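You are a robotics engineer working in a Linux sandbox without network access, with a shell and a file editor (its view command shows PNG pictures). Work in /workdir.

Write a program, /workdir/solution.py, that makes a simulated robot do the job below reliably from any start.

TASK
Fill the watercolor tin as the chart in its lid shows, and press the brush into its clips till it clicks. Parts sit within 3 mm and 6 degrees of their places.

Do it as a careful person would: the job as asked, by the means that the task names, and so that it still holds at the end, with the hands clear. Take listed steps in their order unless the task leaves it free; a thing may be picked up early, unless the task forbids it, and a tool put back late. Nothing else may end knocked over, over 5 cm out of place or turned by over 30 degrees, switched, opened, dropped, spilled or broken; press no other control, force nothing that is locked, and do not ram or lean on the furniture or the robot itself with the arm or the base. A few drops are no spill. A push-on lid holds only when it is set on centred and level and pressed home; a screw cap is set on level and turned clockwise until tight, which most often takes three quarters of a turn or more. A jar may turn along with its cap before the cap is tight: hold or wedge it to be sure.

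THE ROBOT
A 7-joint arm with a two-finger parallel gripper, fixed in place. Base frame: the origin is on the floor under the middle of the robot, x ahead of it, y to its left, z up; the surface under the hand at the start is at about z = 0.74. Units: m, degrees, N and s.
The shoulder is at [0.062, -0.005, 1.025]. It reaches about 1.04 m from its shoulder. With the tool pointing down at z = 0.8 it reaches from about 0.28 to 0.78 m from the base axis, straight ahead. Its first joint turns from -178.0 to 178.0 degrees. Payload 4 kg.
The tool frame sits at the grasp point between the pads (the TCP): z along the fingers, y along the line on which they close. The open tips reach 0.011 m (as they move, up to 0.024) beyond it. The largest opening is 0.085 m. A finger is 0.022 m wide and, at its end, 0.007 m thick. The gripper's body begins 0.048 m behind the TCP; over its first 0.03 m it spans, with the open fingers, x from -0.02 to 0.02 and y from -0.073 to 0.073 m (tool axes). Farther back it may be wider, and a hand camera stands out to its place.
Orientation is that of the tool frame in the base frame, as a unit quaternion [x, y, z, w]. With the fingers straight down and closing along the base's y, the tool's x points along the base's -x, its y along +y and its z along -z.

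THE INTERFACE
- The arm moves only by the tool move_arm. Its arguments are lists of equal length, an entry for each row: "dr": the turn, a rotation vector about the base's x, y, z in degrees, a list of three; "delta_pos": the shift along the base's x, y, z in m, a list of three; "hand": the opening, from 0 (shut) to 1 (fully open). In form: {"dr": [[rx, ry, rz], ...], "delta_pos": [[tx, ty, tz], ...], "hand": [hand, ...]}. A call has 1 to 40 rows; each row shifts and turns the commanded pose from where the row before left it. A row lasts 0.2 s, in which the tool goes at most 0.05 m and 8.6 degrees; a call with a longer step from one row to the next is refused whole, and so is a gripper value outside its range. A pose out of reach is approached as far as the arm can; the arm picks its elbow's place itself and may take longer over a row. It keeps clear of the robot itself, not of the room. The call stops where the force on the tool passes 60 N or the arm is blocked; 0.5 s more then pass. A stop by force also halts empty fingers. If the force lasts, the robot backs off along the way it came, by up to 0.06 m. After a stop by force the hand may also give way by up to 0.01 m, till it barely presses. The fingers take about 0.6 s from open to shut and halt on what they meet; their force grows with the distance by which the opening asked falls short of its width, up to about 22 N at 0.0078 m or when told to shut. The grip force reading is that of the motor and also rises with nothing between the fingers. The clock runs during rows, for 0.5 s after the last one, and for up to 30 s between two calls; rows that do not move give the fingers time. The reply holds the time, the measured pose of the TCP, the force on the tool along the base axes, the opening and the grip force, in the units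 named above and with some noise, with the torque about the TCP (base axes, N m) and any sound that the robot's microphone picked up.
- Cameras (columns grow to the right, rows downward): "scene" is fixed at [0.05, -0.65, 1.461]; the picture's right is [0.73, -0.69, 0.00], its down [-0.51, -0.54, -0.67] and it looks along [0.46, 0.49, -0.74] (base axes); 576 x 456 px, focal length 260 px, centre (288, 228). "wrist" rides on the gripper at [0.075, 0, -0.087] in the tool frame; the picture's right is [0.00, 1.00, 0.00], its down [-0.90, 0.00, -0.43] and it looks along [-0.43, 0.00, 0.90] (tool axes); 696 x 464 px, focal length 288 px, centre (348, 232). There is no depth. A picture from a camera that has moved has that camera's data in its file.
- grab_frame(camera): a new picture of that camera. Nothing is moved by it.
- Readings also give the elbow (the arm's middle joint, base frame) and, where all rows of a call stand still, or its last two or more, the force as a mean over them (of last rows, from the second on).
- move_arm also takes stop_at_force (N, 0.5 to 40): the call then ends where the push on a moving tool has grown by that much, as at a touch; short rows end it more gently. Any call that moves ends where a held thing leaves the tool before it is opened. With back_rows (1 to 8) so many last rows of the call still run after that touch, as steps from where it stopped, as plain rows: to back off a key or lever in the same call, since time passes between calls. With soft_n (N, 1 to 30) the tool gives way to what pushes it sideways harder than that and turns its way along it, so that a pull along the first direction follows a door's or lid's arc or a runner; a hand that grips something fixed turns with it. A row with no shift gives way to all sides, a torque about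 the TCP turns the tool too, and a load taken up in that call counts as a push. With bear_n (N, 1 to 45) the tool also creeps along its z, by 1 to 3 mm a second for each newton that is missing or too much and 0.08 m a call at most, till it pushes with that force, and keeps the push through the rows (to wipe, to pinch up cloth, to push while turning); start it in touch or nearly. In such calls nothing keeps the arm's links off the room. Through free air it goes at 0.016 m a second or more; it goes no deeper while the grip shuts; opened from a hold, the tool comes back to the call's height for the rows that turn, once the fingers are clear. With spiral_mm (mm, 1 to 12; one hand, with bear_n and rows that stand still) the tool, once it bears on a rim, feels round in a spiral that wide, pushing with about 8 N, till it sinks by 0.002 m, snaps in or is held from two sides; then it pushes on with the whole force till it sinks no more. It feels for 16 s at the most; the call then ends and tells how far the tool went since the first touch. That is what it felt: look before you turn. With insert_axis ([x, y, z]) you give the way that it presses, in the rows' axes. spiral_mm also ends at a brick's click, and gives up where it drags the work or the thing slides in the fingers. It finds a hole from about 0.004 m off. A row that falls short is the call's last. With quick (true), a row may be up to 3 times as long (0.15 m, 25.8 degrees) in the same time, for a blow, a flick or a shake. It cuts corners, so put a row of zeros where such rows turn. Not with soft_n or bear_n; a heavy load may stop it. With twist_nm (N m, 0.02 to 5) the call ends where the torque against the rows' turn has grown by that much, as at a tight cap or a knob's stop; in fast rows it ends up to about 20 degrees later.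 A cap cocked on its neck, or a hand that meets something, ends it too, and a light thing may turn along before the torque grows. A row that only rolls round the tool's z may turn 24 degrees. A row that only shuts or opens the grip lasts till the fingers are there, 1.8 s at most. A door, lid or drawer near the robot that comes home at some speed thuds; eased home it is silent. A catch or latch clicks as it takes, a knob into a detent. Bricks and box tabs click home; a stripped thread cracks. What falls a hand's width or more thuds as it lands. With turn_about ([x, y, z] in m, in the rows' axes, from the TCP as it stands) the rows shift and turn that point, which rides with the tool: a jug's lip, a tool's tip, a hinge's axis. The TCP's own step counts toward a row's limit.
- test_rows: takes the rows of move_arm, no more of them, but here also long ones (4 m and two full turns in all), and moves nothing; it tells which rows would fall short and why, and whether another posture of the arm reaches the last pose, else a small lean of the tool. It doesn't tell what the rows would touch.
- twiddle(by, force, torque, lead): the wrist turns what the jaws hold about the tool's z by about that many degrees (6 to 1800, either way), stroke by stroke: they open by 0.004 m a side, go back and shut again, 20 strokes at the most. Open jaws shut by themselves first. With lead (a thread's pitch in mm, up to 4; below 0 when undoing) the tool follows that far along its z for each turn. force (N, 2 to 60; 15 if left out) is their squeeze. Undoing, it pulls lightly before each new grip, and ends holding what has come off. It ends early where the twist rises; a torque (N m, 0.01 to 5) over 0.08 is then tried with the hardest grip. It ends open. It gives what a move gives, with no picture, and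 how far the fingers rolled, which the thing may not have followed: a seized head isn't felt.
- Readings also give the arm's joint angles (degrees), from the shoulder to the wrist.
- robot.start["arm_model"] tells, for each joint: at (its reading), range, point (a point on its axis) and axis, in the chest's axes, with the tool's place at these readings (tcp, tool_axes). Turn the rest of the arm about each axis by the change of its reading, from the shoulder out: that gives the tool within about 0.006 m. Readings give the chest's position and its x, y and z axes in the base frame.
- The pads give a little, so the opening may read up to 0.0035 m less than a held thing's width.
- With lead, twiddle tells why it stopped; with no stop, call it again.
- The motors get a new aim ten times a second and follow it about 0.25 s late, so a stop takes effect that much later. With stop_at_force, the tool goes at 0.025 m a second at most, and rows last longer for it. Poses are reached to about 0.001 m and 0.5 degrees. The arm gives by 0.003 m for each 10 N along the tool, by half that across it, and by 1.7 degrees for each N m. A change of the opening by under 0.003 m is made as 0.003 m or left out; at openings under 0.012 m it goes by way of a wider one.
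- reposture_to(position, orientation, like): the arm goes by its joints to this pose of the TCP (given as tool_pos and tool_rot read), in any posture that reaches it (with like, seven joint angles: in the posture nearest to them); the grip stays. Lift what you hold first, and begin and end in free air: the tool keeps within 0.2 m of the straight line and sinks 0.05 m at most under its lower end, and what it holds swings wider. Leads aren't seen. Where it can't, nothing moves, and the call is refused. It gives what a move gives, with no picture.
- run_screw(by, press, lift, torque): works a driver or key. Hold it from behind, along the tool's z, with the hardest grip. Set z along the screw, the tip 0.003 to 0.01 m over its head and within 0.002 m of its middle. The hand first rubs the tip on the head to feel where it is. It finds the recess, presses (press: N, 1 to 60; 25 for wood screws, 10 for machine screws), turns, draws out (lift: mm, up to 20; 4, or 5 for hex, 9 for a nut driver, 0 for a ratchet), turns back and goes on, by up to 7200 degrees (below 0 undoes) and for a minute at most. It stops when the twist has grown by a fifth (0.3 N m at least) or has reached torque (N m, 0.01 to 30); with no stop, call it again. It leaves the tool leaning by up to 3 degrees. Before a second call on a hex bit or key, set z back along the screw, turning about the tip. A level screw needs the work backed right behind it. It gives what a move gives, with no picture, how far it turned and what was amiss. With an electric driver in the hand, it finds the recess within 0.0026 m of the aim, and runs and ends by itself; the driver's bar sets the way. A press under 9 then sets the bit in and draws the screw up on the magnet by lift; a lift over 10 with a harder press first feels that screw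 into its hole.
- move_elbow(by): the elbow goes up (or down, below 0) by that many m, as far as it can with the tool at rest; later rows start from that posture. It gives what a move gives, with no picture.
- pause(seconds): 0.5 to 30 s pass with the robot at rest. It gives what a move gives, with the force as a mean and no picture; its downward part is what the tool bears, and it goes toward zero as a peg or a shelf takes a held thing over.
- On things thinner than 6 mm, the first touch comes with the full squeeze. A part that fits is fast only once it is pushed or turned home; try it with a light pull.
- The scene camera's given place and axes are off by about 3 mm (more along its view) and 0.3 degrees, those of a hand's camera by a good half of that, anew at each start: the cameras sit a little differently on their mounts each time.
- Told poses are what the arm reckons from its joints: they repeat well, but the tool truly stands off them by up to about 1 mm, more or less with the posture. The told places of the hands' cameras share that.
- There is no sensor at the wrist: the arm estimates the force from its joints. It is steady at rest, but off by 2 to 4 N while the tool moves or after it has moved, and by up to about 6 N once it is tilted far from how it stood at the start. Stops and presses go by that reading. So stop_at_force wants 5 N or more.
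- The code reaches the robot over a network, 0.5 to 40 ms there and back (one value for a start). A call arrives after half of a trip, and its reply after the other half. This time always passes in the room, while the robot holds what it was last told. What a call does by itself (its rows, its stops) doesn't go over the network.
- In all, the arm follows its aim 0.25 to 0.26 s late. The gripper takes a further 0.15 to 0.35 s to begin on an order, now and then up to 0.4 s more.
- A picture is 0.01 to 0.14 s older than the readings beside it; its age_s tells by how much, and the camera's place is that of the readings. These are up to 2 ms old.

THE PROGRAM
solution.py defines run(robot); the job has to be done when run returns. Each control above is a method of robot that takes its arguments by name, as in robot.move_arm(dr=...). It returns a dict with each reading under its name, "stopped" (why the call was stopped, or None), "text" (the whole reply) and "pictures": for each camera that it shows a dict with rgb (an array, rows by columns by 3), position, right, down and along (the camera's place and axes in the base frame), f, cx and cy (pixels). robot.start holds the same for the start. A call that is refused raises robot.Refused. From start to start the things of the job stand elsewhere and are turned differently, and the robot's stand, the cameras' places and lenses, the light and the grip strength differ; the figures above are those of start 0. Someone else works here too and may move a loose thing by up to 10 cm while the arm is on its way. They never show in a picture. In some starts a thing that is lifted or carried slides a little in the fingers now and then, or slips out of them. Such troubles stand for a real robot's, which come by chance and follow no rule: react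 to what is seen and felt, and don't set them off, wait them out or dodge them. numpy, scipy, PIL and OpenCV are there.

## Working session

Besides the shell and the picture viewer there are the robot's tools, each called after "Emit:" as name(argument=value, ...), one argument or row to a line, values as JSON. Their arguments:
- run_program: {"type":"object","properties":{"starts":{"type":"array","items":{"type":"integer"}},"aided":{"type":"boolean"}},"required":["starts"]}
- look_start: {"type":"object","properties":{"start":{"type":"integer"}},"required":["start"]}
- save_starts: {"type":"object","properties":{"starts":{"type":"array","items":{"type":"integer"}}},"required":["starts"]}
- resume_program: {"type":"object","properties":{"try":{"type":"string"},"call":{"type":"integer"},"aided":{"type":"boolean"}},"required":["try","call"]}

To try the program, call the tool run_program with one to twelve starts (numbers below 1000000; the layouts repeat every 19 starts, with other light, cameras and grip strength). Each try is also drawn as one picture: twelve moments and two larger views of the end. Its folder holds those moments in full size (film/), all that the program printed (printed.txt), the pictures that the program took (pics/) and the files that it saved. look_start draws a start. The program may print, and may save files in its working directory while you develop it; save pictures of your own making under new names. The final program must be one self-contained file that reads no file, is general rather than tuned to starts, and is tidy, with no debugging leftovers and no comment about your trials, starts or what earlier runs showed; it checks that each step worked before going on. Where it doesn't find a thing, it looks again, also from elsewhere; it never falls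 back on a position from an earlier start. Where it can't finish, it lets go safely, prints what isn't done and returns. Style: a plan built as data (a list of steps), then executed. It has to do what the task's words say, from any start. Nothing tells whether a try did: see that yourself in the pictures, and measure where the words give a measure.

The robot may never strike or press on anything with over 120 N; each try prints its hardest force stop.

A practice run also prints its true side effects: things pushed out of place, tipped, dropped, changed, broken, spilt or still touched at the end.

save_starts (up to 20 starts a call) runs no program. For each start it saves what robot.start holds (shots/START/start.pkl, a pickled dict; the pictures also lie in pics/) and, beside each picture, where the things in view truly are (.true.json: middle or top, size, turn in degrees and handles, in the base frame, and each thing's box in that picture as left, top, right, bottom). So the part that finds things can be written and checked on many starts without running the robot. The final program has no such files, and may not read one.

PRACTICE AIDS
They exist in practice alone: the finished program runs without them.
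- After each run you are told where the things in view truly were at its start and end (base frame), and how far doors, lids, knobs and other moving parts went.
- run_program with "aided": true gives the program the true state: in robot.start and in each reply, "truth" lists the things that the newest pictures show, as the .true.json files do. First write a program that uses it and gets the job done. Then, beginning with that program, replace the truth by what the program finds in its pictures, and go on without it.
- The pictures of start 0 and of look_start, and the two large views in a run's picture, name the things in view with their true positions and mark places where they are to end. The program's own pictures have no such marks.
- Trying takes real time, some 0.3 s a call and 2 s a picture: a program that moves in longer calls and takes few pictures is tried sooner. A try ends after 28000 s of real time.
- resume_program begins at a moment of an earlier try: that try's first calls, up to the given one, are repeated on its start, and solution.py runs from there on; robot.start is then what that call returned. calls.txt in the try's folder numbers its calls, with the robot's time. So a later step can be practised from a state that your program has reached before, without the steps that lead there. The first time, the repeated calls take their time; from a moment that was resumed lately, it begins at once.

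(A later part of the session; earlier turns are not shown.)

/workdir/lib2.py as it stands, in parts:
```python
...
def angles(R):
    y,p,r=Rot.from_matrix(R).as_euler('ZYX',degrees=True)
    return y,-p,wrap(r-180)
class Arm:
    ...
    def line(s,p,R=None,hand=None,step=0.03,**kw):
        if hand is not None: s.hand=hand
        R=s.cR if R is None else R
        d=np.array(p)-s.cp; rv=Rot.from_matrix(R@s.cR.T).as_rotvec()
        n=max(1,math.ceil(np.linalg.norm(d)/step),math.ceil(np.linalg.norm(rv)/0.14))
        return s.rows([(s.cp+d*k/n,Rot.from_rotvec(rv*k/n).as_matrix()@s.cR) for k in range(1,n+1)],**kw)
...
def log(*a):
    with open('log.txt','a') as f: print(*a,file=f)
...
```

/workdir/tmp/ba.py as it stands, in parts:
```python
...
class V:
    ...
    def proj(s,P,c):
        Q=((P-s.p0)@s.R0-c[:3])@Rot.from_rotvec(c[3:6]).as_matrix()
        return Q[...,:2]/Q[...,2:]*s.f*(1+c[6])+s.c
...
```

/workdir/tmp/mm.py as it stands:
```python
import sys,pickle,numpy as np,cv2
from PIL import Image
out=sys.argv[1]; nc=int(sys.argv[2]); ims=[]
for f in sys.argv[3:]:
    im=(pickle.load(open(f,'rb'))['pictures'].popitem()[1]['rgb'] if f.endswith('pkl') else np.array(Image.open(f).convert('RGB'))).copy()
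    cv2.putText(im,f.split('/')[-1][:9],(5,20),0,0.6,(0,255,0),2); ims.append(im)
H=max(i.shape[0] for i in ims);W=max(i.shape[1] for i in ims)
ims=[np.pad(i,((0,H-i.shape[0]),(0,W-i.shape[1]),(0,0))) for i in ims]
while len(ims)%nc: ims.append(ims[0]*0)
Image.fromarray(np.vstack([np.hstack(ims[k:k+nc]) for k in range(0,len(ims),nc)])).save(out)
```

```bash
cd /workdir; for s in 2 7; do grep ERR runs/006_start$s/log.txt | tr '\n' ' '; echo; done; grep -c -i 'short\|stopped' runs/006*/log.txt; python3 tmp/ba.py runs/004_start0 runs/004_start1 runs/006* | grep -v '^\[\['
```

```text
ERR [ 0.1 -0.3  0. ] ERR [ 0.2 -0.3  0. ] ERR [0.5 0.9 0.4] ERR [-0.4 -1.   0.1] ERR [-0.3 -0.   0.1] ERRdown [-0.1  0.7 -0.1] ERR [-0.1 -0.6 -0.2] ERR [0.1 0.8 0.3] ERR [-0.  -0.7 -0.1] ERR [0.2 0.7 0.3] ERR [-0.  -0.5 -0.1] ERRdown [-0.2 -0.4 -0.7] ERR [ 0.8 -0.4 -0.5] ERR [-0.1 -0.3  1.1] ERR [-0.2 -0.3 -0.1] ERR [0.1 1.  0.2] ERR [-0.3 -0.3 -1.2] ERRdown [-0.4 -0.5 -0.9] 
ERR [-0.3  0.2 -0.4] ERR [ 0.9 -0.4 -0.3] ERR [-0.4  0.6  0.6] ERR [ 0.1 -0.2 -0.5] ERR [ 0.  -0.2 -0.3] ERRdown [-0.1  0.1 -0.1] ERR [ 0.4 -0.3 -1.1] ERR [0.2 0.3 0.4] ERR [-0.2  0.8  0.4] ERR [ 0.6 -0.4 -0.6] ERR [-0.8  0.1  0.4] ERRdown [-0.9  0.1 -0.5] ERR [-0.2  0.1 -1. ] ERR [0.5 1.  0.8] ERR [ 0.2 -0.4 -0.5] ERR [ 0.3 -0.4 -0.4] ERR [-0.2  0.3  0.7] ERRdown [-0.3  0.2  0.4] 
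runs/006_start12/log.txt:0
runs/006_start16/log.txt:0
runs/006_start2/log.txt:0
runs/006_start4/log.txt:0
runs/006_start7/log.txt:0
runs/006_start9/log.txt:0
{'tx': 140.84, 'ty': 69.71, 'zt': 12.43, 'x0': -118.15, 'pitch': 35.02, 'row': 41.04, 'ww': 14.53, 'wl': 20.54, 'sx': 110.54, 'sy': -41.05, 'sw': 19.25, 'sl': 16.73, 'cx': 111.08, 'cy': 41.0, 'cr': 19.66, 'zc': 4.08, 'cx0': -118.04, 'cp': 35.04, 'cy1': 183.88, 'cy2': 118.33, 'cw': 13.93, 'cl': 16.97, 'zw': 0.08}
cam mm [ 0.9  -0.22  1.82] deg [ 0.06 -0.23  0.47] f -0.0003 tin [ 0.5846 -0.0339  0.7394] -88.01 [0.585, -0.035, 0.75] -88.0
cam mm [ 0.62 -0.86  2.89] deg [ 0.13  0.02 -0.08] f -0.0006 tin [ 0.5858 -0.0513  0.7399] -90.09 [0.585, -0.05, 0.75] -90.0
cam mm [0.34 0.1  0.8 ] deg [-0.05  0.07  0.02] f -0.0003 tin [ 0.4531 -0.0692  0.7401] 150.02 [0.454, -0.069, 0.75] 150.0
cam mm [-0.98 -1.71 -2.98] deg [-0.07 -0.17  0.06] f -0.0004 tin [0.5618 0.0789 0.74  ] 110.89 [0.563, 0.079, 0.75] 111.0
cam mm [ 0.08 -1.56 -2.19] deg [-0.07 -0.13 -0.17] f -0.0001 tin [0.5978 0.1819 0.7399] -86.63 [0.597, 0.182, 0.75] -87.0
cam mm [-0.51 -1.57  2.21] deg [-0.   -0.05  0.09] f 0.0 tin [0.6093 0.2476 0.7402] -88.34 [0.61, 0.247, 0.75] -88.0
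cam mm [ 1.26  0.66 -1.2 ] deg [ 0.07  0.06 -0.3 ] f -0.0009 tin [0.5854 0.1139 0.7409] -171.82 [0.587, 0.114, 0.75] -172.0
cam mm [ 0.78 -0.69 -3.23] deg [-0.15 -0.14  0.09] f 0.0 tin [0.5959 0.1683 0.74  ] -90.33 [0.597, 0.169, 0.75] -90.0
```

```bash
cd /workdir
cat > tmp/fv.py <<'E'
import sys; sys.path.insert(0,'tmp')
from ba import *
g,X=pickle.load(open('tmp/ba.pkl','rb'))
ims=[]
for r in ['runs/004_start0','runs/006_start9']:
    vs=[V(f) for f in sorted(glob.glob(r+'/sv*.pkl'))]
    m=np.median([v.rgb for v in vs],0).astype('u1'); v=vs[0]
    im=cv2.resize(m[265:405,160:260],None,fx=6,fy=6,interpolation=cv2.INTER_CUBIC); im=(255*(im/255.)**.6).astype('u1')
    h=0.0851/2;t=0.011
    for a,b in [((.011,-h,t),(.011,-h-.007,t)),((.011,-h,t),(-.011,-h,t)),((-.011,-h,t),(-.011,-h,t-.0375)),((.011,-h-.007,t),(.011,-h-.007,t-.0375)),((.011,-h,t),(.011,-h,t-.0375))]:
        u=(v.proj(np.array([a,b])@v.tR.T+v.tp,X[r][:7])-[160,265]+.5)*6
        cv2.line(im,tuple(u[0].astype(int).tolist()),tuple(u[1].astype(int).tolist()),(0,255,0))
    ims.append(im)
cv2.imwrite('tmp/a.png',np.hstack(ims)[...,::-1])
E
python3 tmp/fv.py
```

```text
(no output)
```

View /workdir/tmp/a.png

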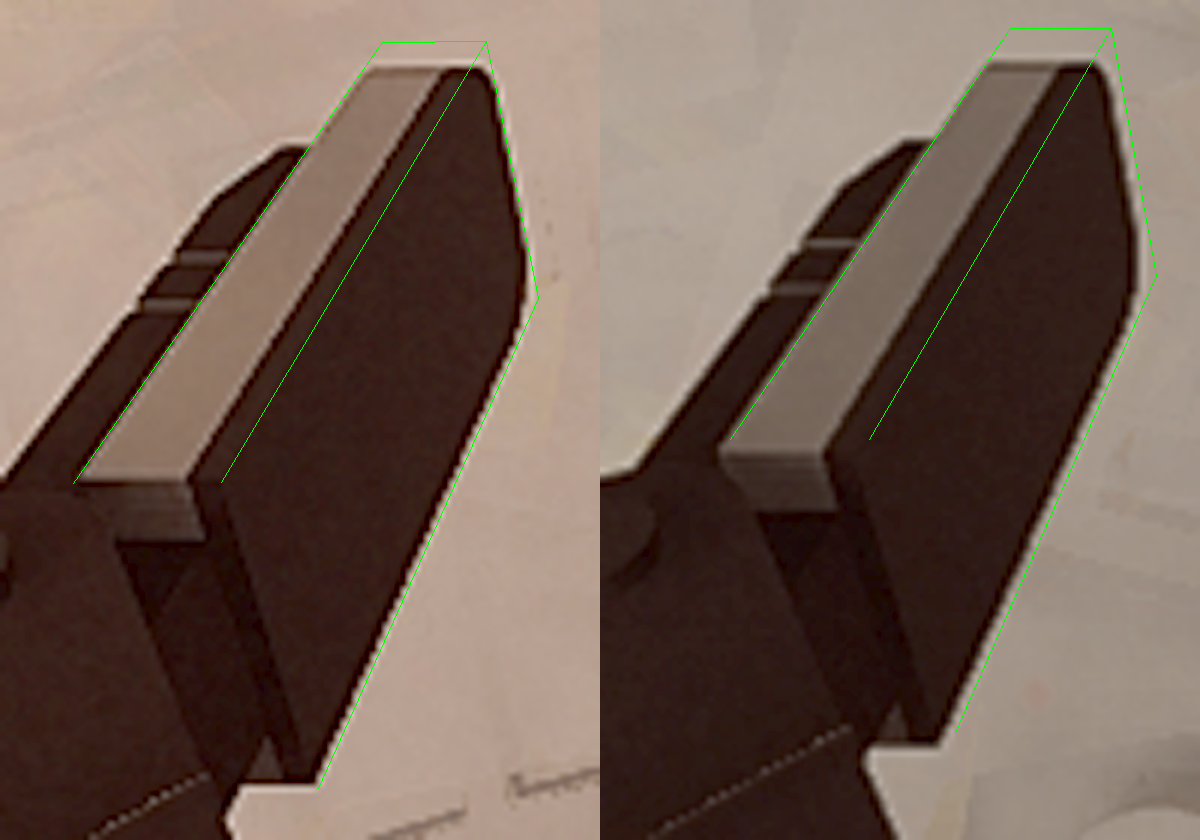

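```bash
cd /workdir; mkdir -p src; cat > src/1_geometry.py <<'E'
"""Fills a watercolor tin as the chart in its lid shows and clicks the brush into its clips.

The wrist camera surveys the table and reads the chart. The job is then built as a list
of steps, one for each part. A step looks at its part from close by, picks it up, measures
the held part and the tin in one picture, lowers the part into its place and checks it.

Lengths are in metres and angles in degrees. Heights of things count from the table top.
"""
import itertools
import math
from dataclasses import dataclass, field

import cv2
import numpy as np
from scipy.ndimage import map_coordinates
from scipy.optimize import linear_sum_assignment
from scipy.spatial.transform import Rotation

MM = 0.001
UP = np.array([0.0, 0.0, 1.0])
TABLE_Z = 0.74


class Setback(Exception):
    """A stage did not work out, so its step has to begin again."""


# ---------------------------------------------------------------- geometry

def wrap(angle, period=360.0):
    return (angle + period / 2) % period - period / 2


def turn(yaw=0.0, pitch=0.0, roll=0.0):
    return Rotation.from_euler("ZYX", [yaw, pitch, roll], degrees=True).as_matrix()


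class Pose:
    """A place and a turn; `a @ b` is the pose b given in the frame of a."""

    def __init__(self, p=(0.0, 0.0, 0.0), R=None):
        self.p = np.array(p, float)
        self.R = np.eye(3) if R is None else np.array(R, float)

    def __matmul__(self, other):
        return Pose(self.p + self.R @ other.p, self.R @ other.R)

    def inverse(self):
        return Pose(-self.p @ self.R, self.R.T)

    def carry(self, points):
        return np.asarray(points) @ self.R.T + self.p

    def local(self, points):
        return (np.asarray(points) - self.p) @ self.R

    def shifted(self, shift):
        return Pose(self.p + shift, self.R)

    def turn_to(self, other):
        return Rotation.from_matrix(other.R @ self.R.T).as_rotvec(degrees=True)

    @property
    def yaw(self):
        return math.degrees(math.atan2(self.R[1, 0], self.R[0, 0]))

    @property
    def tilt(self):
        return math.degrees(math.acos(min(1.0, abs(self.R[2, 2]))))


def flat(x, y, z, yaw=0.0):
    return Pose((x, y, z), turn(yaw))


def apart(a, b):
    """The level distance of two poses."""
    return float(np.linalg.norm(a.p[:2] - b.p[:2]))


def grid(xs, ys, zs):
    return np.array(list(itertools.product(xs, ys, zs)), float)


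@dataclass
class Box:
    """A block that stands on its pose."""
    pose: Pose
    size: tuple

    def corners(self, margin=0.0):
        x, y, z = self.size
        x, y = x / 2 + margin, y / 2 + margin
        return self.pose.carry(grid((-x, x), (-y, y), (0.0, z + margin)))

    def distance(self, points):
        local = self.pose.local(points)
        local[..., :2] = np.abs(local[..., :2])
        over = local - np.multiply(self.size, (0.5, 0.5, 1.0))
        return np.linalg.norm(np.maximum(over, 0), axis=-1) + np.minimum(over.max(axis=-1), 0)


# An outline is an array of edges, each a point and a direction. Seen from the camera,
# the brighter side of an edge lies to its left.

def stroke(a, b, count, span=0.8):
    a, b = np.array(a, float), np.array(b, float)
    along = 0.5 + span / 2 * np.linspace(-1, 1, count)[:, None]
    return np.stack([a + along * (b - a), np.tile((b - a) / np.linalg.norm(b - a), (count, 1))], 1)


def rectangle(x, y, z, length, width, count, span=0.75):
    corners = [(x + i * length / 2, y + j * width / 2, z)
               for i, j in ((1, -1), (1, 1), (-1, 1), (-1, -1))]
    return np.concatenate([stroke(corners[k - 1], corners[k], count, span) for k in range(4)])


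def circle(x, y, z, radius, count):
    angle = (np.arange(count) + 0.5) * 2 * np.pi / count
    cos, sin, zero = np.cos(angle), np.sin(angle), np.zeros(count)
    return np.stack([np.c_[x + radius * cos, y + radius * sin, zero + z], np.c_[-sin, cos, zero]], 1)


def dark_inside(outline):
    return outline * np.array([1.0, -1.0])[:, None]


def silhouette(vertices, view, pose):
    """The outline of a convex body as the view sees it."""
    pixels = view.project(pose.carry(vertices))
    hull = cv2.convexHull(pixels.astype(np.float32), clockwise=True, returnPoints=False)[:, 0]
    strokes = []
    for a, b in zip(hull, np.roll(hull, -1)):
        count = min(12, int(np.linalg.norm(pixels[a] - pixels[b]) / 3))
        if count:
            strokes.append(stroke(vertices[a], vertices[b], count, 1 - 1 / count))
    return np.concatenate(strokes) if strokes else np.empty((0, 2, 3))


E
cat > src/2_things.py <<'E'
# ---------------------------------------------------------------- the hand

FULL_OPENING = 0.085
FINGER_WIDTH = 0.022
FINGER_THICKNESS = 0.007
PAD_LENGTH = 0.0375
CAMERA_MOUNT = Pose((0.0753, 0.0, -0.0882), np.array(
    [[0.0, -0.9026, -0.4304], [1.0, 0.0, 0.0], [0.0, -0.4304, 0.9026]]))


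def tip_reach(gap):
    """How far the finger tips stand beyond the TCP; they swing on links as they close."""
    return math.sqrt(0.0575 ** 2 - (gap / 2 - 0.0055) ** 2) - 0.033


def hand_blocks(gap):
    """The pads, fingers, links and body as blocks: x from, to, y from, to, z from, to."""
    half, tip = gap / 2, tip_reach(gap)
    side = [(-0.011, 0.011, half, half + FINGER_THICKNESS, tip - PAD_LENGTH, tip),
            (-0.008, 0.008, half + 0.005, half + 0.014, tip - 0.045, tip - 0.018),
            (-0.015, 0.015, half + 0.003, half + 0.030, tip - 0.062, tip - 0.042),
            (-0.018, 0.018, 0.012, half + 0.032, -0.070, tip - 0.050)]
    mirrored = [(x0, x1, -y1, -y0, z0, z1) for x0, x1, y0, y1, z0, z1 in side]
    return side + mirrored + [(-0.020, 0.020, -0.073, 0.073, -0.078, -0.052)]


def pad_outline(gap):
    """The edges along which the pads stand dark against the table."""
    tip, edge = tip_reach(gap), FINGER_WIDTH / 2
    inner, outer, root = gap / 2 + PI, gap / 2 + FINGER_THICKNESS, tip - PAD_LENGTH + PR
    right = np.concatenate([
        stroke((edge, outer, tip - PT), (edge, inner, tip - PT), 8, 0.5),
        stroke((edge, inner, tip - PA), (-edge, inner, tip - PA), 10, 0.55),
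        stroke((-edge + PB, inner, tip), (-edge + PB, inner, root), 16, 0.75),
        stroke((-edge, inner, root), (-edge, inner + 0.004, root), 4, 0.5)])
    return dark_inside(np.concatenate([right, dark_inside(right * (1, -1, 1))]))
PI=PR=PT=PA=PB=0.0


# ---------------------------------------------------------------- the things of the job
# The tin's x runs along the rows toward the cup, its y toward the hinge. Each part's
# frame lies as the tin's when the part is in its place; the jaws close along its y.

TRAY_Z, FLOOR_Z, CHART_Z, CLIP_Z = 0.0123, 0.005, 0.004, 0.012
TRAY_SIZE = (0.2817, 0.1394)
TIN_SIZE = (0.286, 0.144)
LID_Y = 0.146
COLUMNS_X = [-0.118 + 0.035 * k for k in range(6)]
ROW_Y, END_X, BRUSH_X = 0.041, 0.111, -0.0303
SWATCH_SIZE = (0.0279, 0.034)
SWATCHES = [(x, y) for y in (0.1839, 0.1183) for x in COLUMNS_X]
HANDLE = (-0.090, 0.0525)


def pan_outline(view, pose):
    return np.concatenate([rectangle(0, 0, 0.015, 0.026, 0.038, 10),
                           dark_inside(rectangle(0, 0, 0.015, 0.023, 0.035, 10))])


def cup_outline(view, pose):
    return np.concatenate([circle(0, 0, 0.018, 0.018, 40),
                           dark_inside(circle(0, 0, 0.018, 0.015, 40))])


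def sponge_outline(view, pose):
    bevel = 0.0007
    faces = [grid((-x, x), (-y, y), (0.009 - z, 0.009 + z))
             for x, y, z in np.array([0.018, 0.015, 0.009]) - bevel * (1 - np.eye(3))]
    return silhouette(np.concatenate(faces), view, pose)


def brush_outline(view, pose):
    rings = [circle(0, 0.005, x, radius, 16)[:, 0, ::-1][:, (0, 2, 1)] for x, radius in
             ((HANDLE[0], 0.0025), (HANDLE[0] + 0.011, 0.005), (HANDLE[1], 0.005))]
    return silhouette(np.concatenate(rings), view, pose)


@dataclass(frozen=True)
class Kind:
    name: str
    size: tuple
    symmetry: float     # the turn after which it looks the same; 0 for a round thing
    squeeze: float      # how much less than its width the jaws are asked to open
    tips_at: float      # the height of the finger tips over its foot in a grip
    channel: str        # what sets it off in a picture
    outline: object


PAN = Kind("pan", (0.026, 0.038, 0.015), 180, 0.038, 0.0065, "white", pan_outline)
SPONGE = Kind("sponge", (0.036, 0.030, 0.018), 180, 0.005, 0.0075, "yellow", sponge_outline)
CUP = Kind("cup", (0.036, 0.036, 0.018), 0, 0.004, 0.0075, "white", cup_outline)
BRUSH = Kind("brush", (0.180, 0.010, 0.010), 360, 0.010, 0.0025, "red", brush_outline)


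@dataclass
class Sighting:
    kind: Kind
    pose: Pose
    quality: float = 1.0
    colour: np.ndarray = None

    @property
    def box(self):
        return Box(self.pose, self.kind.size)


def tin_outline(view, pose):
    wells = [rectangle(x, y, TRAY_Z, 0.029, 0.041, 4) for x in COLUMNS_X for y in (ROW_Y, -ROW_Y)]
    wells += [rectangle(END_X, -ROW_Y, TRAY_Z, 0.039, 0.033, 4), circle(END_X, ROW_Y, TRAY_Z, 0.0196, 16)]
    swatches = [rectangle(x, y, CHART_Z, *SWATCH_SIZE, 3) for x, y in SWATCHES]
    return np.concatenate([rectangle(0, 0, TRAY_Z, *TRAY_SIZE, 40, 0.95),
                           dark_inside(np.concatenate(wells + swatches))])


def tin_box(tin):
    """The tin with its open lid."""
    return Box(tin @ Pose((0, LID_Y / 2, 0)), (TIN_SIZE[0], TIN_SIZE[1] + LID_Y, TRAY_Z))


E
cat > src/3_vision.py <<'E'
# ---------------------------------------------------------------- pictures

class View:
    """A picture of the wrist camera with the camera's corrected pose."""

    def __init__(self, picture, gap, correction):
        axes = np.column_stack([picture["right"], picture["down"], picture["along"]])
        told = Pose(picture["position"], Rotation.from_matrix(axes).as_matrix())
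        self.tool = told @ CAMERA_MOUNT.inverse()
        self.camera = told @ correction
        self.focal = picture["f"]
        self.centre = np.array([picture["cx"], picture["cy"]]) - 0.5
        self.gap = gap
        self.hidden = np.ones(picture["rgb"].shape[:2], np.uint8)
        self.hidden[2:-2, 2:-2] = 0
        for x0, x1, y0, y1, z0, z1 in hand_blocks(gap):
            self.hide(self.tool.carry(grid((x0, x1), (y0, y1), (z0, z1))))
        self.rgb = self._balanced(np.asarray(picture["rgb"], np.float32))
        red, green, blue = cv2.split(cv2.GaussianBlur(self.rgb, (0, 0), 0.7))
        self.channels = {
            "white": np.log((np.minimum(np.minimum(red, green), blue) + (red + green + blue) / 3) / 2 + 0.25),
            "yellow": (np.minimum(red, green) - blue) / (red + 0.3),
            "red": (red - np.maximum(green, blue)) / (red + 0.3)}

    def _balanced(self, rgb):
        """Scales the colours so that the commonest grey of the picture reads 1."""
        samples = rgb[::4, ::4][self.hidden[::4, ::4] == 0]
        high, low = samples.max(axis=1), samples.min(axis=1)
        grey = samples[(low > 0.5 * high) & (high > 50)]
        return rgb / np.median(grey if len(grey) > 100 else samples + 1, axis=0)

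    def hide(self, corners):
        hull = cv2.convexHull(np.round(self.project(corners)).astype(np.int32))
        cv2.fillConvexPoly(self.hidden, hull, 1)
        cv2.polylines(self.hidden, [hull], True, 1, 5)

    def project(self, points):
        local = self.camera.local(points)
        return local[..., :2] / np.maximum(local[..., 2:], 0.01) * self.focal + self.centre

    def sees(self, points):
        return sample(self.hidden, self.project(points), order=0, outside=1) == 0

    def colour(self, points):
        pixels = self.project(points)
        return np.median([sample(self.rgb[..., k], pixels) for k in range(3)], axis=1)

    def from_above(self, image, plane, size, pitch):
        """The image laid out on a plane (column along x, row along y), and where it is seen."""
        camera = self.camera
        lens = np.array([[self.focal, 0, self.centre[0]], [0, self.focal, self.centre[1]], [0, 0, 1]])
        corner = plane.carry([-(size[0] - 1) / 2 * pitch, -(size[1] - 1) / 2 * pitch, 0])
        mapping = lens @ camera.R.T @ np.column_stack([plane.R[:, :2] * pitch, corner - camera.p])
        laid = cv2.warpPerspective(image, mapping, size, flags=cv2.INTER_LINEAR | cv2.WARP_INVERSE_MAP)
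        seen = cv2.warpPerspective(1 - self.hidden, mapping, size,
                                   flags=cv2.INTER_NEAREST | cv2.WARP_INVERSE_MAP)
        ahead = np.add.outer(mapping[2, 1] * np.arange(size[1]), mapping[2, 0] * np.arange(size[0]))
        return laid, (seen > 0) & (ahead + mapping[2, 2] > 0.03)

    def ground(self, z):
        """A level square around what the picture shows: its middle and its size in mm."""
        height = self.camera.p[2] - z
        ray = self.camera.R @ (0.0, -0.2, 1.0)
        middle = self.camera.p + ray * height / max(-ray[2], 0.5)
        return flat(middle[0], middle[1], z), int(min(0.8, 2.6 * height) / MM)


def sample(image, pixels, order=1, outside=0):
    return map_coordinates(image, [pixels[..., 1], pixels[..., 0]], order=order,
                           cval=outside, prefilter=False)


def on_plane(plane, size, pitch, column, row):
    return plane.carry([(column - (size[0] - 1) / 2) * pitch, (row - (size[1] - 1) / 2) * pitch, 0])


# ---------------------------------------------------------------- fitting outlines

def match_edges(view, channel, outline, pose, reach):
    """Looks up to `reach` pixels across each visible edge for the step in the picture.

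    Gives the edges' points, their normals in the picture, the pixels found and which were found.
    """
    points = pose.carry(outline[:, 0])
    pixels = view.project(points)
    along = view.project(points + 1e-4 * outline[:, 1] @ pose.R.T) - pixels
    along /= np.linalg.norm(along, axis=1, keepdims=True) + 1e-12
    across = np.c_[along[:, 1], -along[:, 0]]
    steps = np.arange(-reach - 0.75, reach + 0.76, 0.25)
    probes = pixels[:, None] + steps[:, None] * across[:, None]
    visible = sample(view.hidden, probes[:, ::4], order=0, outside=1).max(axis=1, initial=0) == 0
    probes, along, across, pixels = probes[visible], along[visible], across[visible], pixels[visible]
    profile = np.mean([sample(view.channels[channel], probes + k * along[:, None], order=3)
                       for k in (-1.5, 0.0, 1.5)], axis=0)
    slope = profile[:, 4:] - profile[:, :-4]
    before, here, after = slope[:, :-2], slope[:, 1:-1], slope[:, 2:]
    peaks = (here > before) & (here >= after) & (here > 0.02)
    offsets = steps[3:-3] + 0.125 * (after - before) / np.maximum(2 * here - before - after, 1e-9)
    score = np.where(peaks, np.sqrt(np.abs(here)) * np.exp(-(steps[3:-3] / reach) ** 2), 0)
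    offset = np.take_along_axis(offsets, score.argmax(axis=1)[:, None], axis=1)
    return outline[visible, 0], across, pixels + offset * across, peaks.any(axis=1)


def fit(views, channel, outline, guess, spread, reaches=(5, 3, 2, 2)):
    """Moves a pose till its outline lies on the edges of the views.

    `spread` tells how far the guess may be off along its own axes: three lengths in mm and
    three angles. Gives the pose and the share of the visible outline that was found.
    """
    stiffness = 1 / np.r_[np.multiply(spread[:3], MM), np.radians(spread[3:])] ** 2
    change, pose, misses = np.zeros(6), guess, np.empty(0)
    for reach in reaches:
        matches = [match_edges(view, channel, outline(view, pose), pose, reach) for view in views]
        for _ in range(4):
            normal, pull, misses = np.diag(stiffness), -stiffness * change, []
            for view, (points, across, pixels, found) in zip(views, matches):
                world = pose.carry(points)
                local = view.camera.local(world)
                miss = np.where(found, ((pixels - view.project(world)) * across).sum(axis=1), np.inf)
                slant = -(across * local[:, :2]).sum(axis=1) / local[:, 2]
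                shift = np.c_[across, slant] @ view.camera.R.T @ guess.R * view.focal / local[:, 2:]
                slopes = np.c_[shift, np.cross((world - pose.p) @ guess.R, shift)]
                weight = 1 / (1 + (miss / (0.3 * reach)) ** 2)
                normal = normal + slopes.T @ (slopes * weight[:, None])
                pull = pull + slopes.T @ (weight * np.where(found, miss, 0))
                misses.append(miss)
            change += np.linalg.solve(normal, pull)
            pose = guess @ Pose(change[:3], Rotation.from_rotvec(change[3:]).as_matrix())
        misses = np.concatenate(misses)
    return pose, float(np.mean(np.abs(misses) < 0.9)) if len(misses) >= 16 else 0.0


E
cat > tmp/load.py <<'E'
import glob,pickle,json,numpy as np,cv2
def source(): return ''.join(open(f).read() for f in sorted(glob.glob('/workdir/src/[0-9]*.py')))
import sys,types
S=types.ModuleType('S'); sys.modules['S']=S; open('/workdir/tmp/S.py','w').write(source()); exec(compile(source(),'/workdir/tmp/S.py','exec'),S.__dict__)
def pic(f):
    o=pickle.load(open(f,'rb')); return o['pictures']['wrist'],o.get('gap',o.get('finger_gap',0.0852))
def truth(st):
    d={}
    for cam in ['scene','wrist']:
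        for x in json.load(open(f'/workdir/shots/{st}/pics/000_{cam}.true.json'))['things']: d[x['name']]=x
    return d
E
cat > tmp/fc.py <<'E'
from load import *
g,X=pickle.load(open('/workdir/tmp/ba.pkl','rb'))
def cal(pics,gap):
    vs=[S.View(p,gap,S.Pose()) for p in pics]
    v=vs[0]; v.hidden[:]=0; v.channels['white']=np.median([w.channels['white'] for w in vs],0) 
    pose,q=S.fit([v],'white',lambda *a:S.pad_outline(gap),v.tool,(3,3,3,.25,.25,.25),(9,6,4,2,2))
    corr=v.camera.inverse()@v.tool@pose.inverse()@v.camera
    m=S.match_edges(v,'white',S.pad_outline(gap),pose,2)
    r=np.where(m[3],((m[2]-v.project(pose.carry(m[0])))*m[1]).sum(1),np.nan).reshape(2,-1)
    return corr,q,[np.nanmedian(r[:,a:b]) for a,b in[(0,8),(8,18),(18,34),(34,38)]]
def test(show):
    D=[];Rr=[]
    for r,x in X.items():
        st=int(r.split('start')[1]); gap=pic(f'/workdir/shots/{st}/start.pkl')[1]
        c,q,res=cal([pic(f)[0] for f in sorted(glob.glob('/workdir/'+r+'/sv*.pkl'))],gap)
        rv=S.Pose().turn_to(c)
        # effect at the finger tips
        P=np.array([0,0.03,0.12]); e=c.carry(P)-S.Pose(x[:3],S.Rotation.from_rotvec(x[3:6]).as_matrix()).carry(P)
        D.append(e*1000);Rr.append(res)
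        if show: print(st,gap,np.round(c.p*1000,2),np.round(rv,2),'BA',np.round(x[:3]*1000,2),np.round(np.degrees(x[3:6]),2),'d',np.round(e*1000,2),round(q,2),np.round(res,2))
    return np.r_[np.mean(D,0)[1:],np.mean(Rr,0)],np.std(D,0)
S.PT=.002;S.PI=.0004
names=['PI','PR','PT','PA','PB']
for it in range(3):
    r0,_=test(0); J=[]
    for n in names:
        setattr(S,n,getattr(S,n)+2e-4); J.append((test(0)[0]-r0)/.2); setattr(S,n,getattr(S,n)-2e-4)
    J=np.array(J).T; d=-np.linalg.solve(J.T@J+.02*np.eye(5),J.T@r0)
    for n,x in zip(names,d): setattr(S,n,getattr(S,n)+x/1000)
print({n:round(getattr(S,n)*1000,2) for n in names}); print(test(1))
E
cd tmp; python3 fc.py
```

```text
{'PI': np.float64(nan), 'PR': np.float64(nan), 'PT': np.float64(nan), 'PA': np.float64(nan), 'PB': np.float64(nan)}
0 0.0851 [0.   0.   0.01] [ 0.  0. -0.] BA [ 0.9  -0.22  1.82] [ 0.06 -0.23  0.47] d [-0.16  0.35 -1.85] 0.0 [nan nan nan nan]
1 0.0852 [0.   0.   0.01] [0. 0. 0.] BA [ 0.62 -0.86  2.89] [ 0.13  0.02 -0.08] d [-0.7   1.13 -2.96] 0.0 [nan nan nan nan]
12 0.0851 [0.   0.   0.01] [-0.  0.  0.] BA [0.34 0.1  0.8 ] [-0.05  0.07  0.02] d [-0.47 -0.21 -0.78] 0.0 [nan nan nan nan]
16 0.0851 [-0.    0.    0.01] [-0. -0.  0.] BA [-0.98 -1.71 -2.98] [-0.07 -0.17  0.06] d [1.36 1.57 3.01] 0.0 [nan nan nan nan]
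2 0.0851 [-0.    0.    0.01] [ 0.  0. -0.] BA [ 0.08 -1.56 -2.19] [-0.07 -0.13 -0.17] d [0.1  1.41 2.22] 0.0 [nan nan nan nan]
4 0.0853 [0.   0.   0.01] [0. 0. 0.] BA [-0.51 -1.57  2.21] [-0.   -0.05  0.09] d [ 0.67  1.57 -2.21] 0.0 [nan nan nan nan]
7 0.0852 [-0.    0.    0.01] [ 0.  0. -0.] BA [ 1.26  0.66 -1.2 ] [ 0.07  0.06 -0.3 ] d [-1.55 -0.52  1.16] 0.0 [nan nan nan nan]
9 0.0851 [0.   0.   0.01] [ 0. -0. -0.] BA [ 0.78 -0.69 -3.23] [-0.15 -0.14  0.09] d [-0.45  0.37  3.31] 0.0 [nan nan nan nan]
(array([0.7088129 , 0.23961789,        nan,        nan,        nan,
              nan]), array([0.82739008, 0.76970546, 2.3318462 ]))/workdir/tmp/fc.py:10: RuntimeWarning: All-NaN slice encountered
  return corr,q,[np.nanmedian(r[:,a:b]) for a,b in[(0,8),(8,18),(18,34),(34,38)]]
numpy/lib/_nanfunctions_impl.py:1214: RuntimeWarning: Mean of empty slice
  return np.nanmean(a, axis, out=out, keepdims=keepdims)
```

```bash
cd /workdir; ls; ls src tmp runs; cat src/1_geometry.py
```

```text
lib0.py
lib1.py
lib2.py
pics
runs
shots
solution.py
src
start0
tmp
runs:
002_start1
003_start0
004_start0
004_start1
005_start0
006_start12
006_start16
006_start2
006_start4
006_start7
006_start9

src:
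1_geometry.py
2_things.py
3_vision.py

tmp:
S.py
a.png
b.png
ba.pkl
ba.py
cc.py
fc.py
fv.py
load.py
m_scene_0.png
m_scene_12.png
m_scene_18.png
m_scene_6.png
m_wrist_0.png
m_wrist_12.png
m_wrist_18.png
m_wrist_6.png
mm.py
mont.py
r2.py
rect.py
stats.py
"""Fills a watercolor tin as the chart in its lid shows and clicks the brush into its clips.

The wrist camera surveys the table and reads the chart. The job is then built as a list
of steps, one for each part. A step looks at its part from close by, picks it up, measures
the held part and the tin in one picture, lowers the part into its place and checks it.

Lengths are in metres and angles in degrees. Heights of things count from the table top.
"""
import itertools
import math
from dataclasses import dataclass, field

import cv2
import numpy as np
from scipy.ndimage import map_coordinates
from scipy.optimize import linear_sum_assignment
from scipy.spatial.transform import Rotation

MM = 0.001
UP = np.array([0.0, 0.0, 1.0])
TABLE_Z = 0.74


class Setback(Exception):
    """A stage did not work out, so its step has to begin again."""


# ---------------------------------------------------------------- geometry

def wrap(angle, period=360.0):
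    return (angle + period / 2) % period - period / 2


def turn(yaw=0.0, pitch=0.0, roll=0.0):
    return Rotation.from_euler("ZYX", [yaw, pitch, roll], degrees=True).as_matrix()


class Pose:
    """A place and a turn; `a @ b` is the pose b given in the frame of a."""

    def __init__(self, p=(0.0, 0.0, 0.0), R=None):
        self.p = np.array(p, float)
        self.R = np.eye(3) if R is None else np.array(R, float)

    def __matmul__(self, other):
        return Pose(self.p + self.R @ other.p, self.R @ other.R)

    def inverse(self):
        return Pose(-self.p @ self.R, self.R.T)

    def carry(self, points):
        return np.asarray(points) @ self.R.T + self.p

    def local(self, points):
        return (np.asarray(points) - self.p) @ self.R

    def shifted(self, shift):
        return Pose(self.p + shift, self.R)

    def turn_to(self, other):
        return Rotation.from_matrix(other.R @ self.R.T).as_rotvec(degrees=True)

    @property
    def yaw(self):
        return math.degrees(math.atan2(self.R[1, 0], self.R[0, 0]))

    @property
    def tilt(self):
        return math.degrees(math.acos(min(1.0, abs(self.R[2, 2]))))


def flat(x, y, z, yaw=0.0):
    return Pose((x, y, z), turn(yaw))


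def apart(a, b):
    """The level distance of two poses."""
    return float(np.linalg.norm(a.p[:2] - b.p[:2]))


def grid(xs, ys, zs):
    return np.array(list(itertools.product(xs, ys, zs)), float)


@dataclass
class Box:
    """A block that stands on its pose."""
    pose: Pose
    size: tuple

    def corners(self, margin=0.0):
        x, y, z = self.size
        x, y = x / 2 + margin, y / 2 + margin
        return self.pose.carry(grid((-x, x), (-y, y), (0.0, z + margin)))

    def distance(self, points):
        local = self.pose.local(points)
        local[..., :2] = np.abs(local[..., :2])
        over = local - np.multiply(self.size, (0.5, 0.5, 1.0))
        return np.linalg.norm(np.maximum(over, 0), axis=-1) + np.minimum(over.max(axis=-1), 0)


# An outline is an array of edges, each a point and a direction. Seen from the camera,
# the brighter side of an edge lies to its left.

def stroke(a, b, count, span=0.8):
    a, b = np.array(a, float), np.array(b, float)
    along = 0.5 + span / 2 * np.linspace(-1, 1, count)[:, None]
    return np.stack([a + along * (b - a), np.tile((b - a) / np.linalg.norm(b - a), (count, 1))], 1)


def rectangle(x, y, z, length, width, count, span=0.75):
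    corners = [(x + i * length / 2, y + j * width / 2, z)
               for i, j in ((1, -1), (1, 1), (-1, 1), (-1, -1))]
    return np.concatenate([stroke(corners[k - 1], corners[k], count, span) for k in range(4)])


def circle(x, y, z, radius, count):
    angle = (np.arange(count) + 0.5) * 2 * np.pi / count
    cos, sin, zero = np.cos(angle), np.sin(angle), np.zeros(count)
    return np.stack([np.c_[x + radius * cos, y + radius * sin, zero + z], np.c_[-sin, cos, zero]], 1)


def dark_inside(outline):
    return outline * np.array([1.0, -1.0])[:, None]


def silhouette(vertices, view, pose):
    """The outline of a convex body as the view sees it."""
    pixels = view.project(pose.carry(vertices))
    hull = cv2.convexHull(pixels.astype(np.float32), clockwise=True, returnPoints=False)[:, 0]
    strokes = []
    for a, b in zip(hull, np.roll(hull, -1)):
        count = min(12, int(np.linalg.norm(pixels[a] - pixels[b]) / 3))
        if count:
            strokes.append(stroke(vertices[a], vertices[b], count, 1 - 1 / count))
    return np.concatenate(strokes) if strokes else np.empty((0, 2, 3))
```

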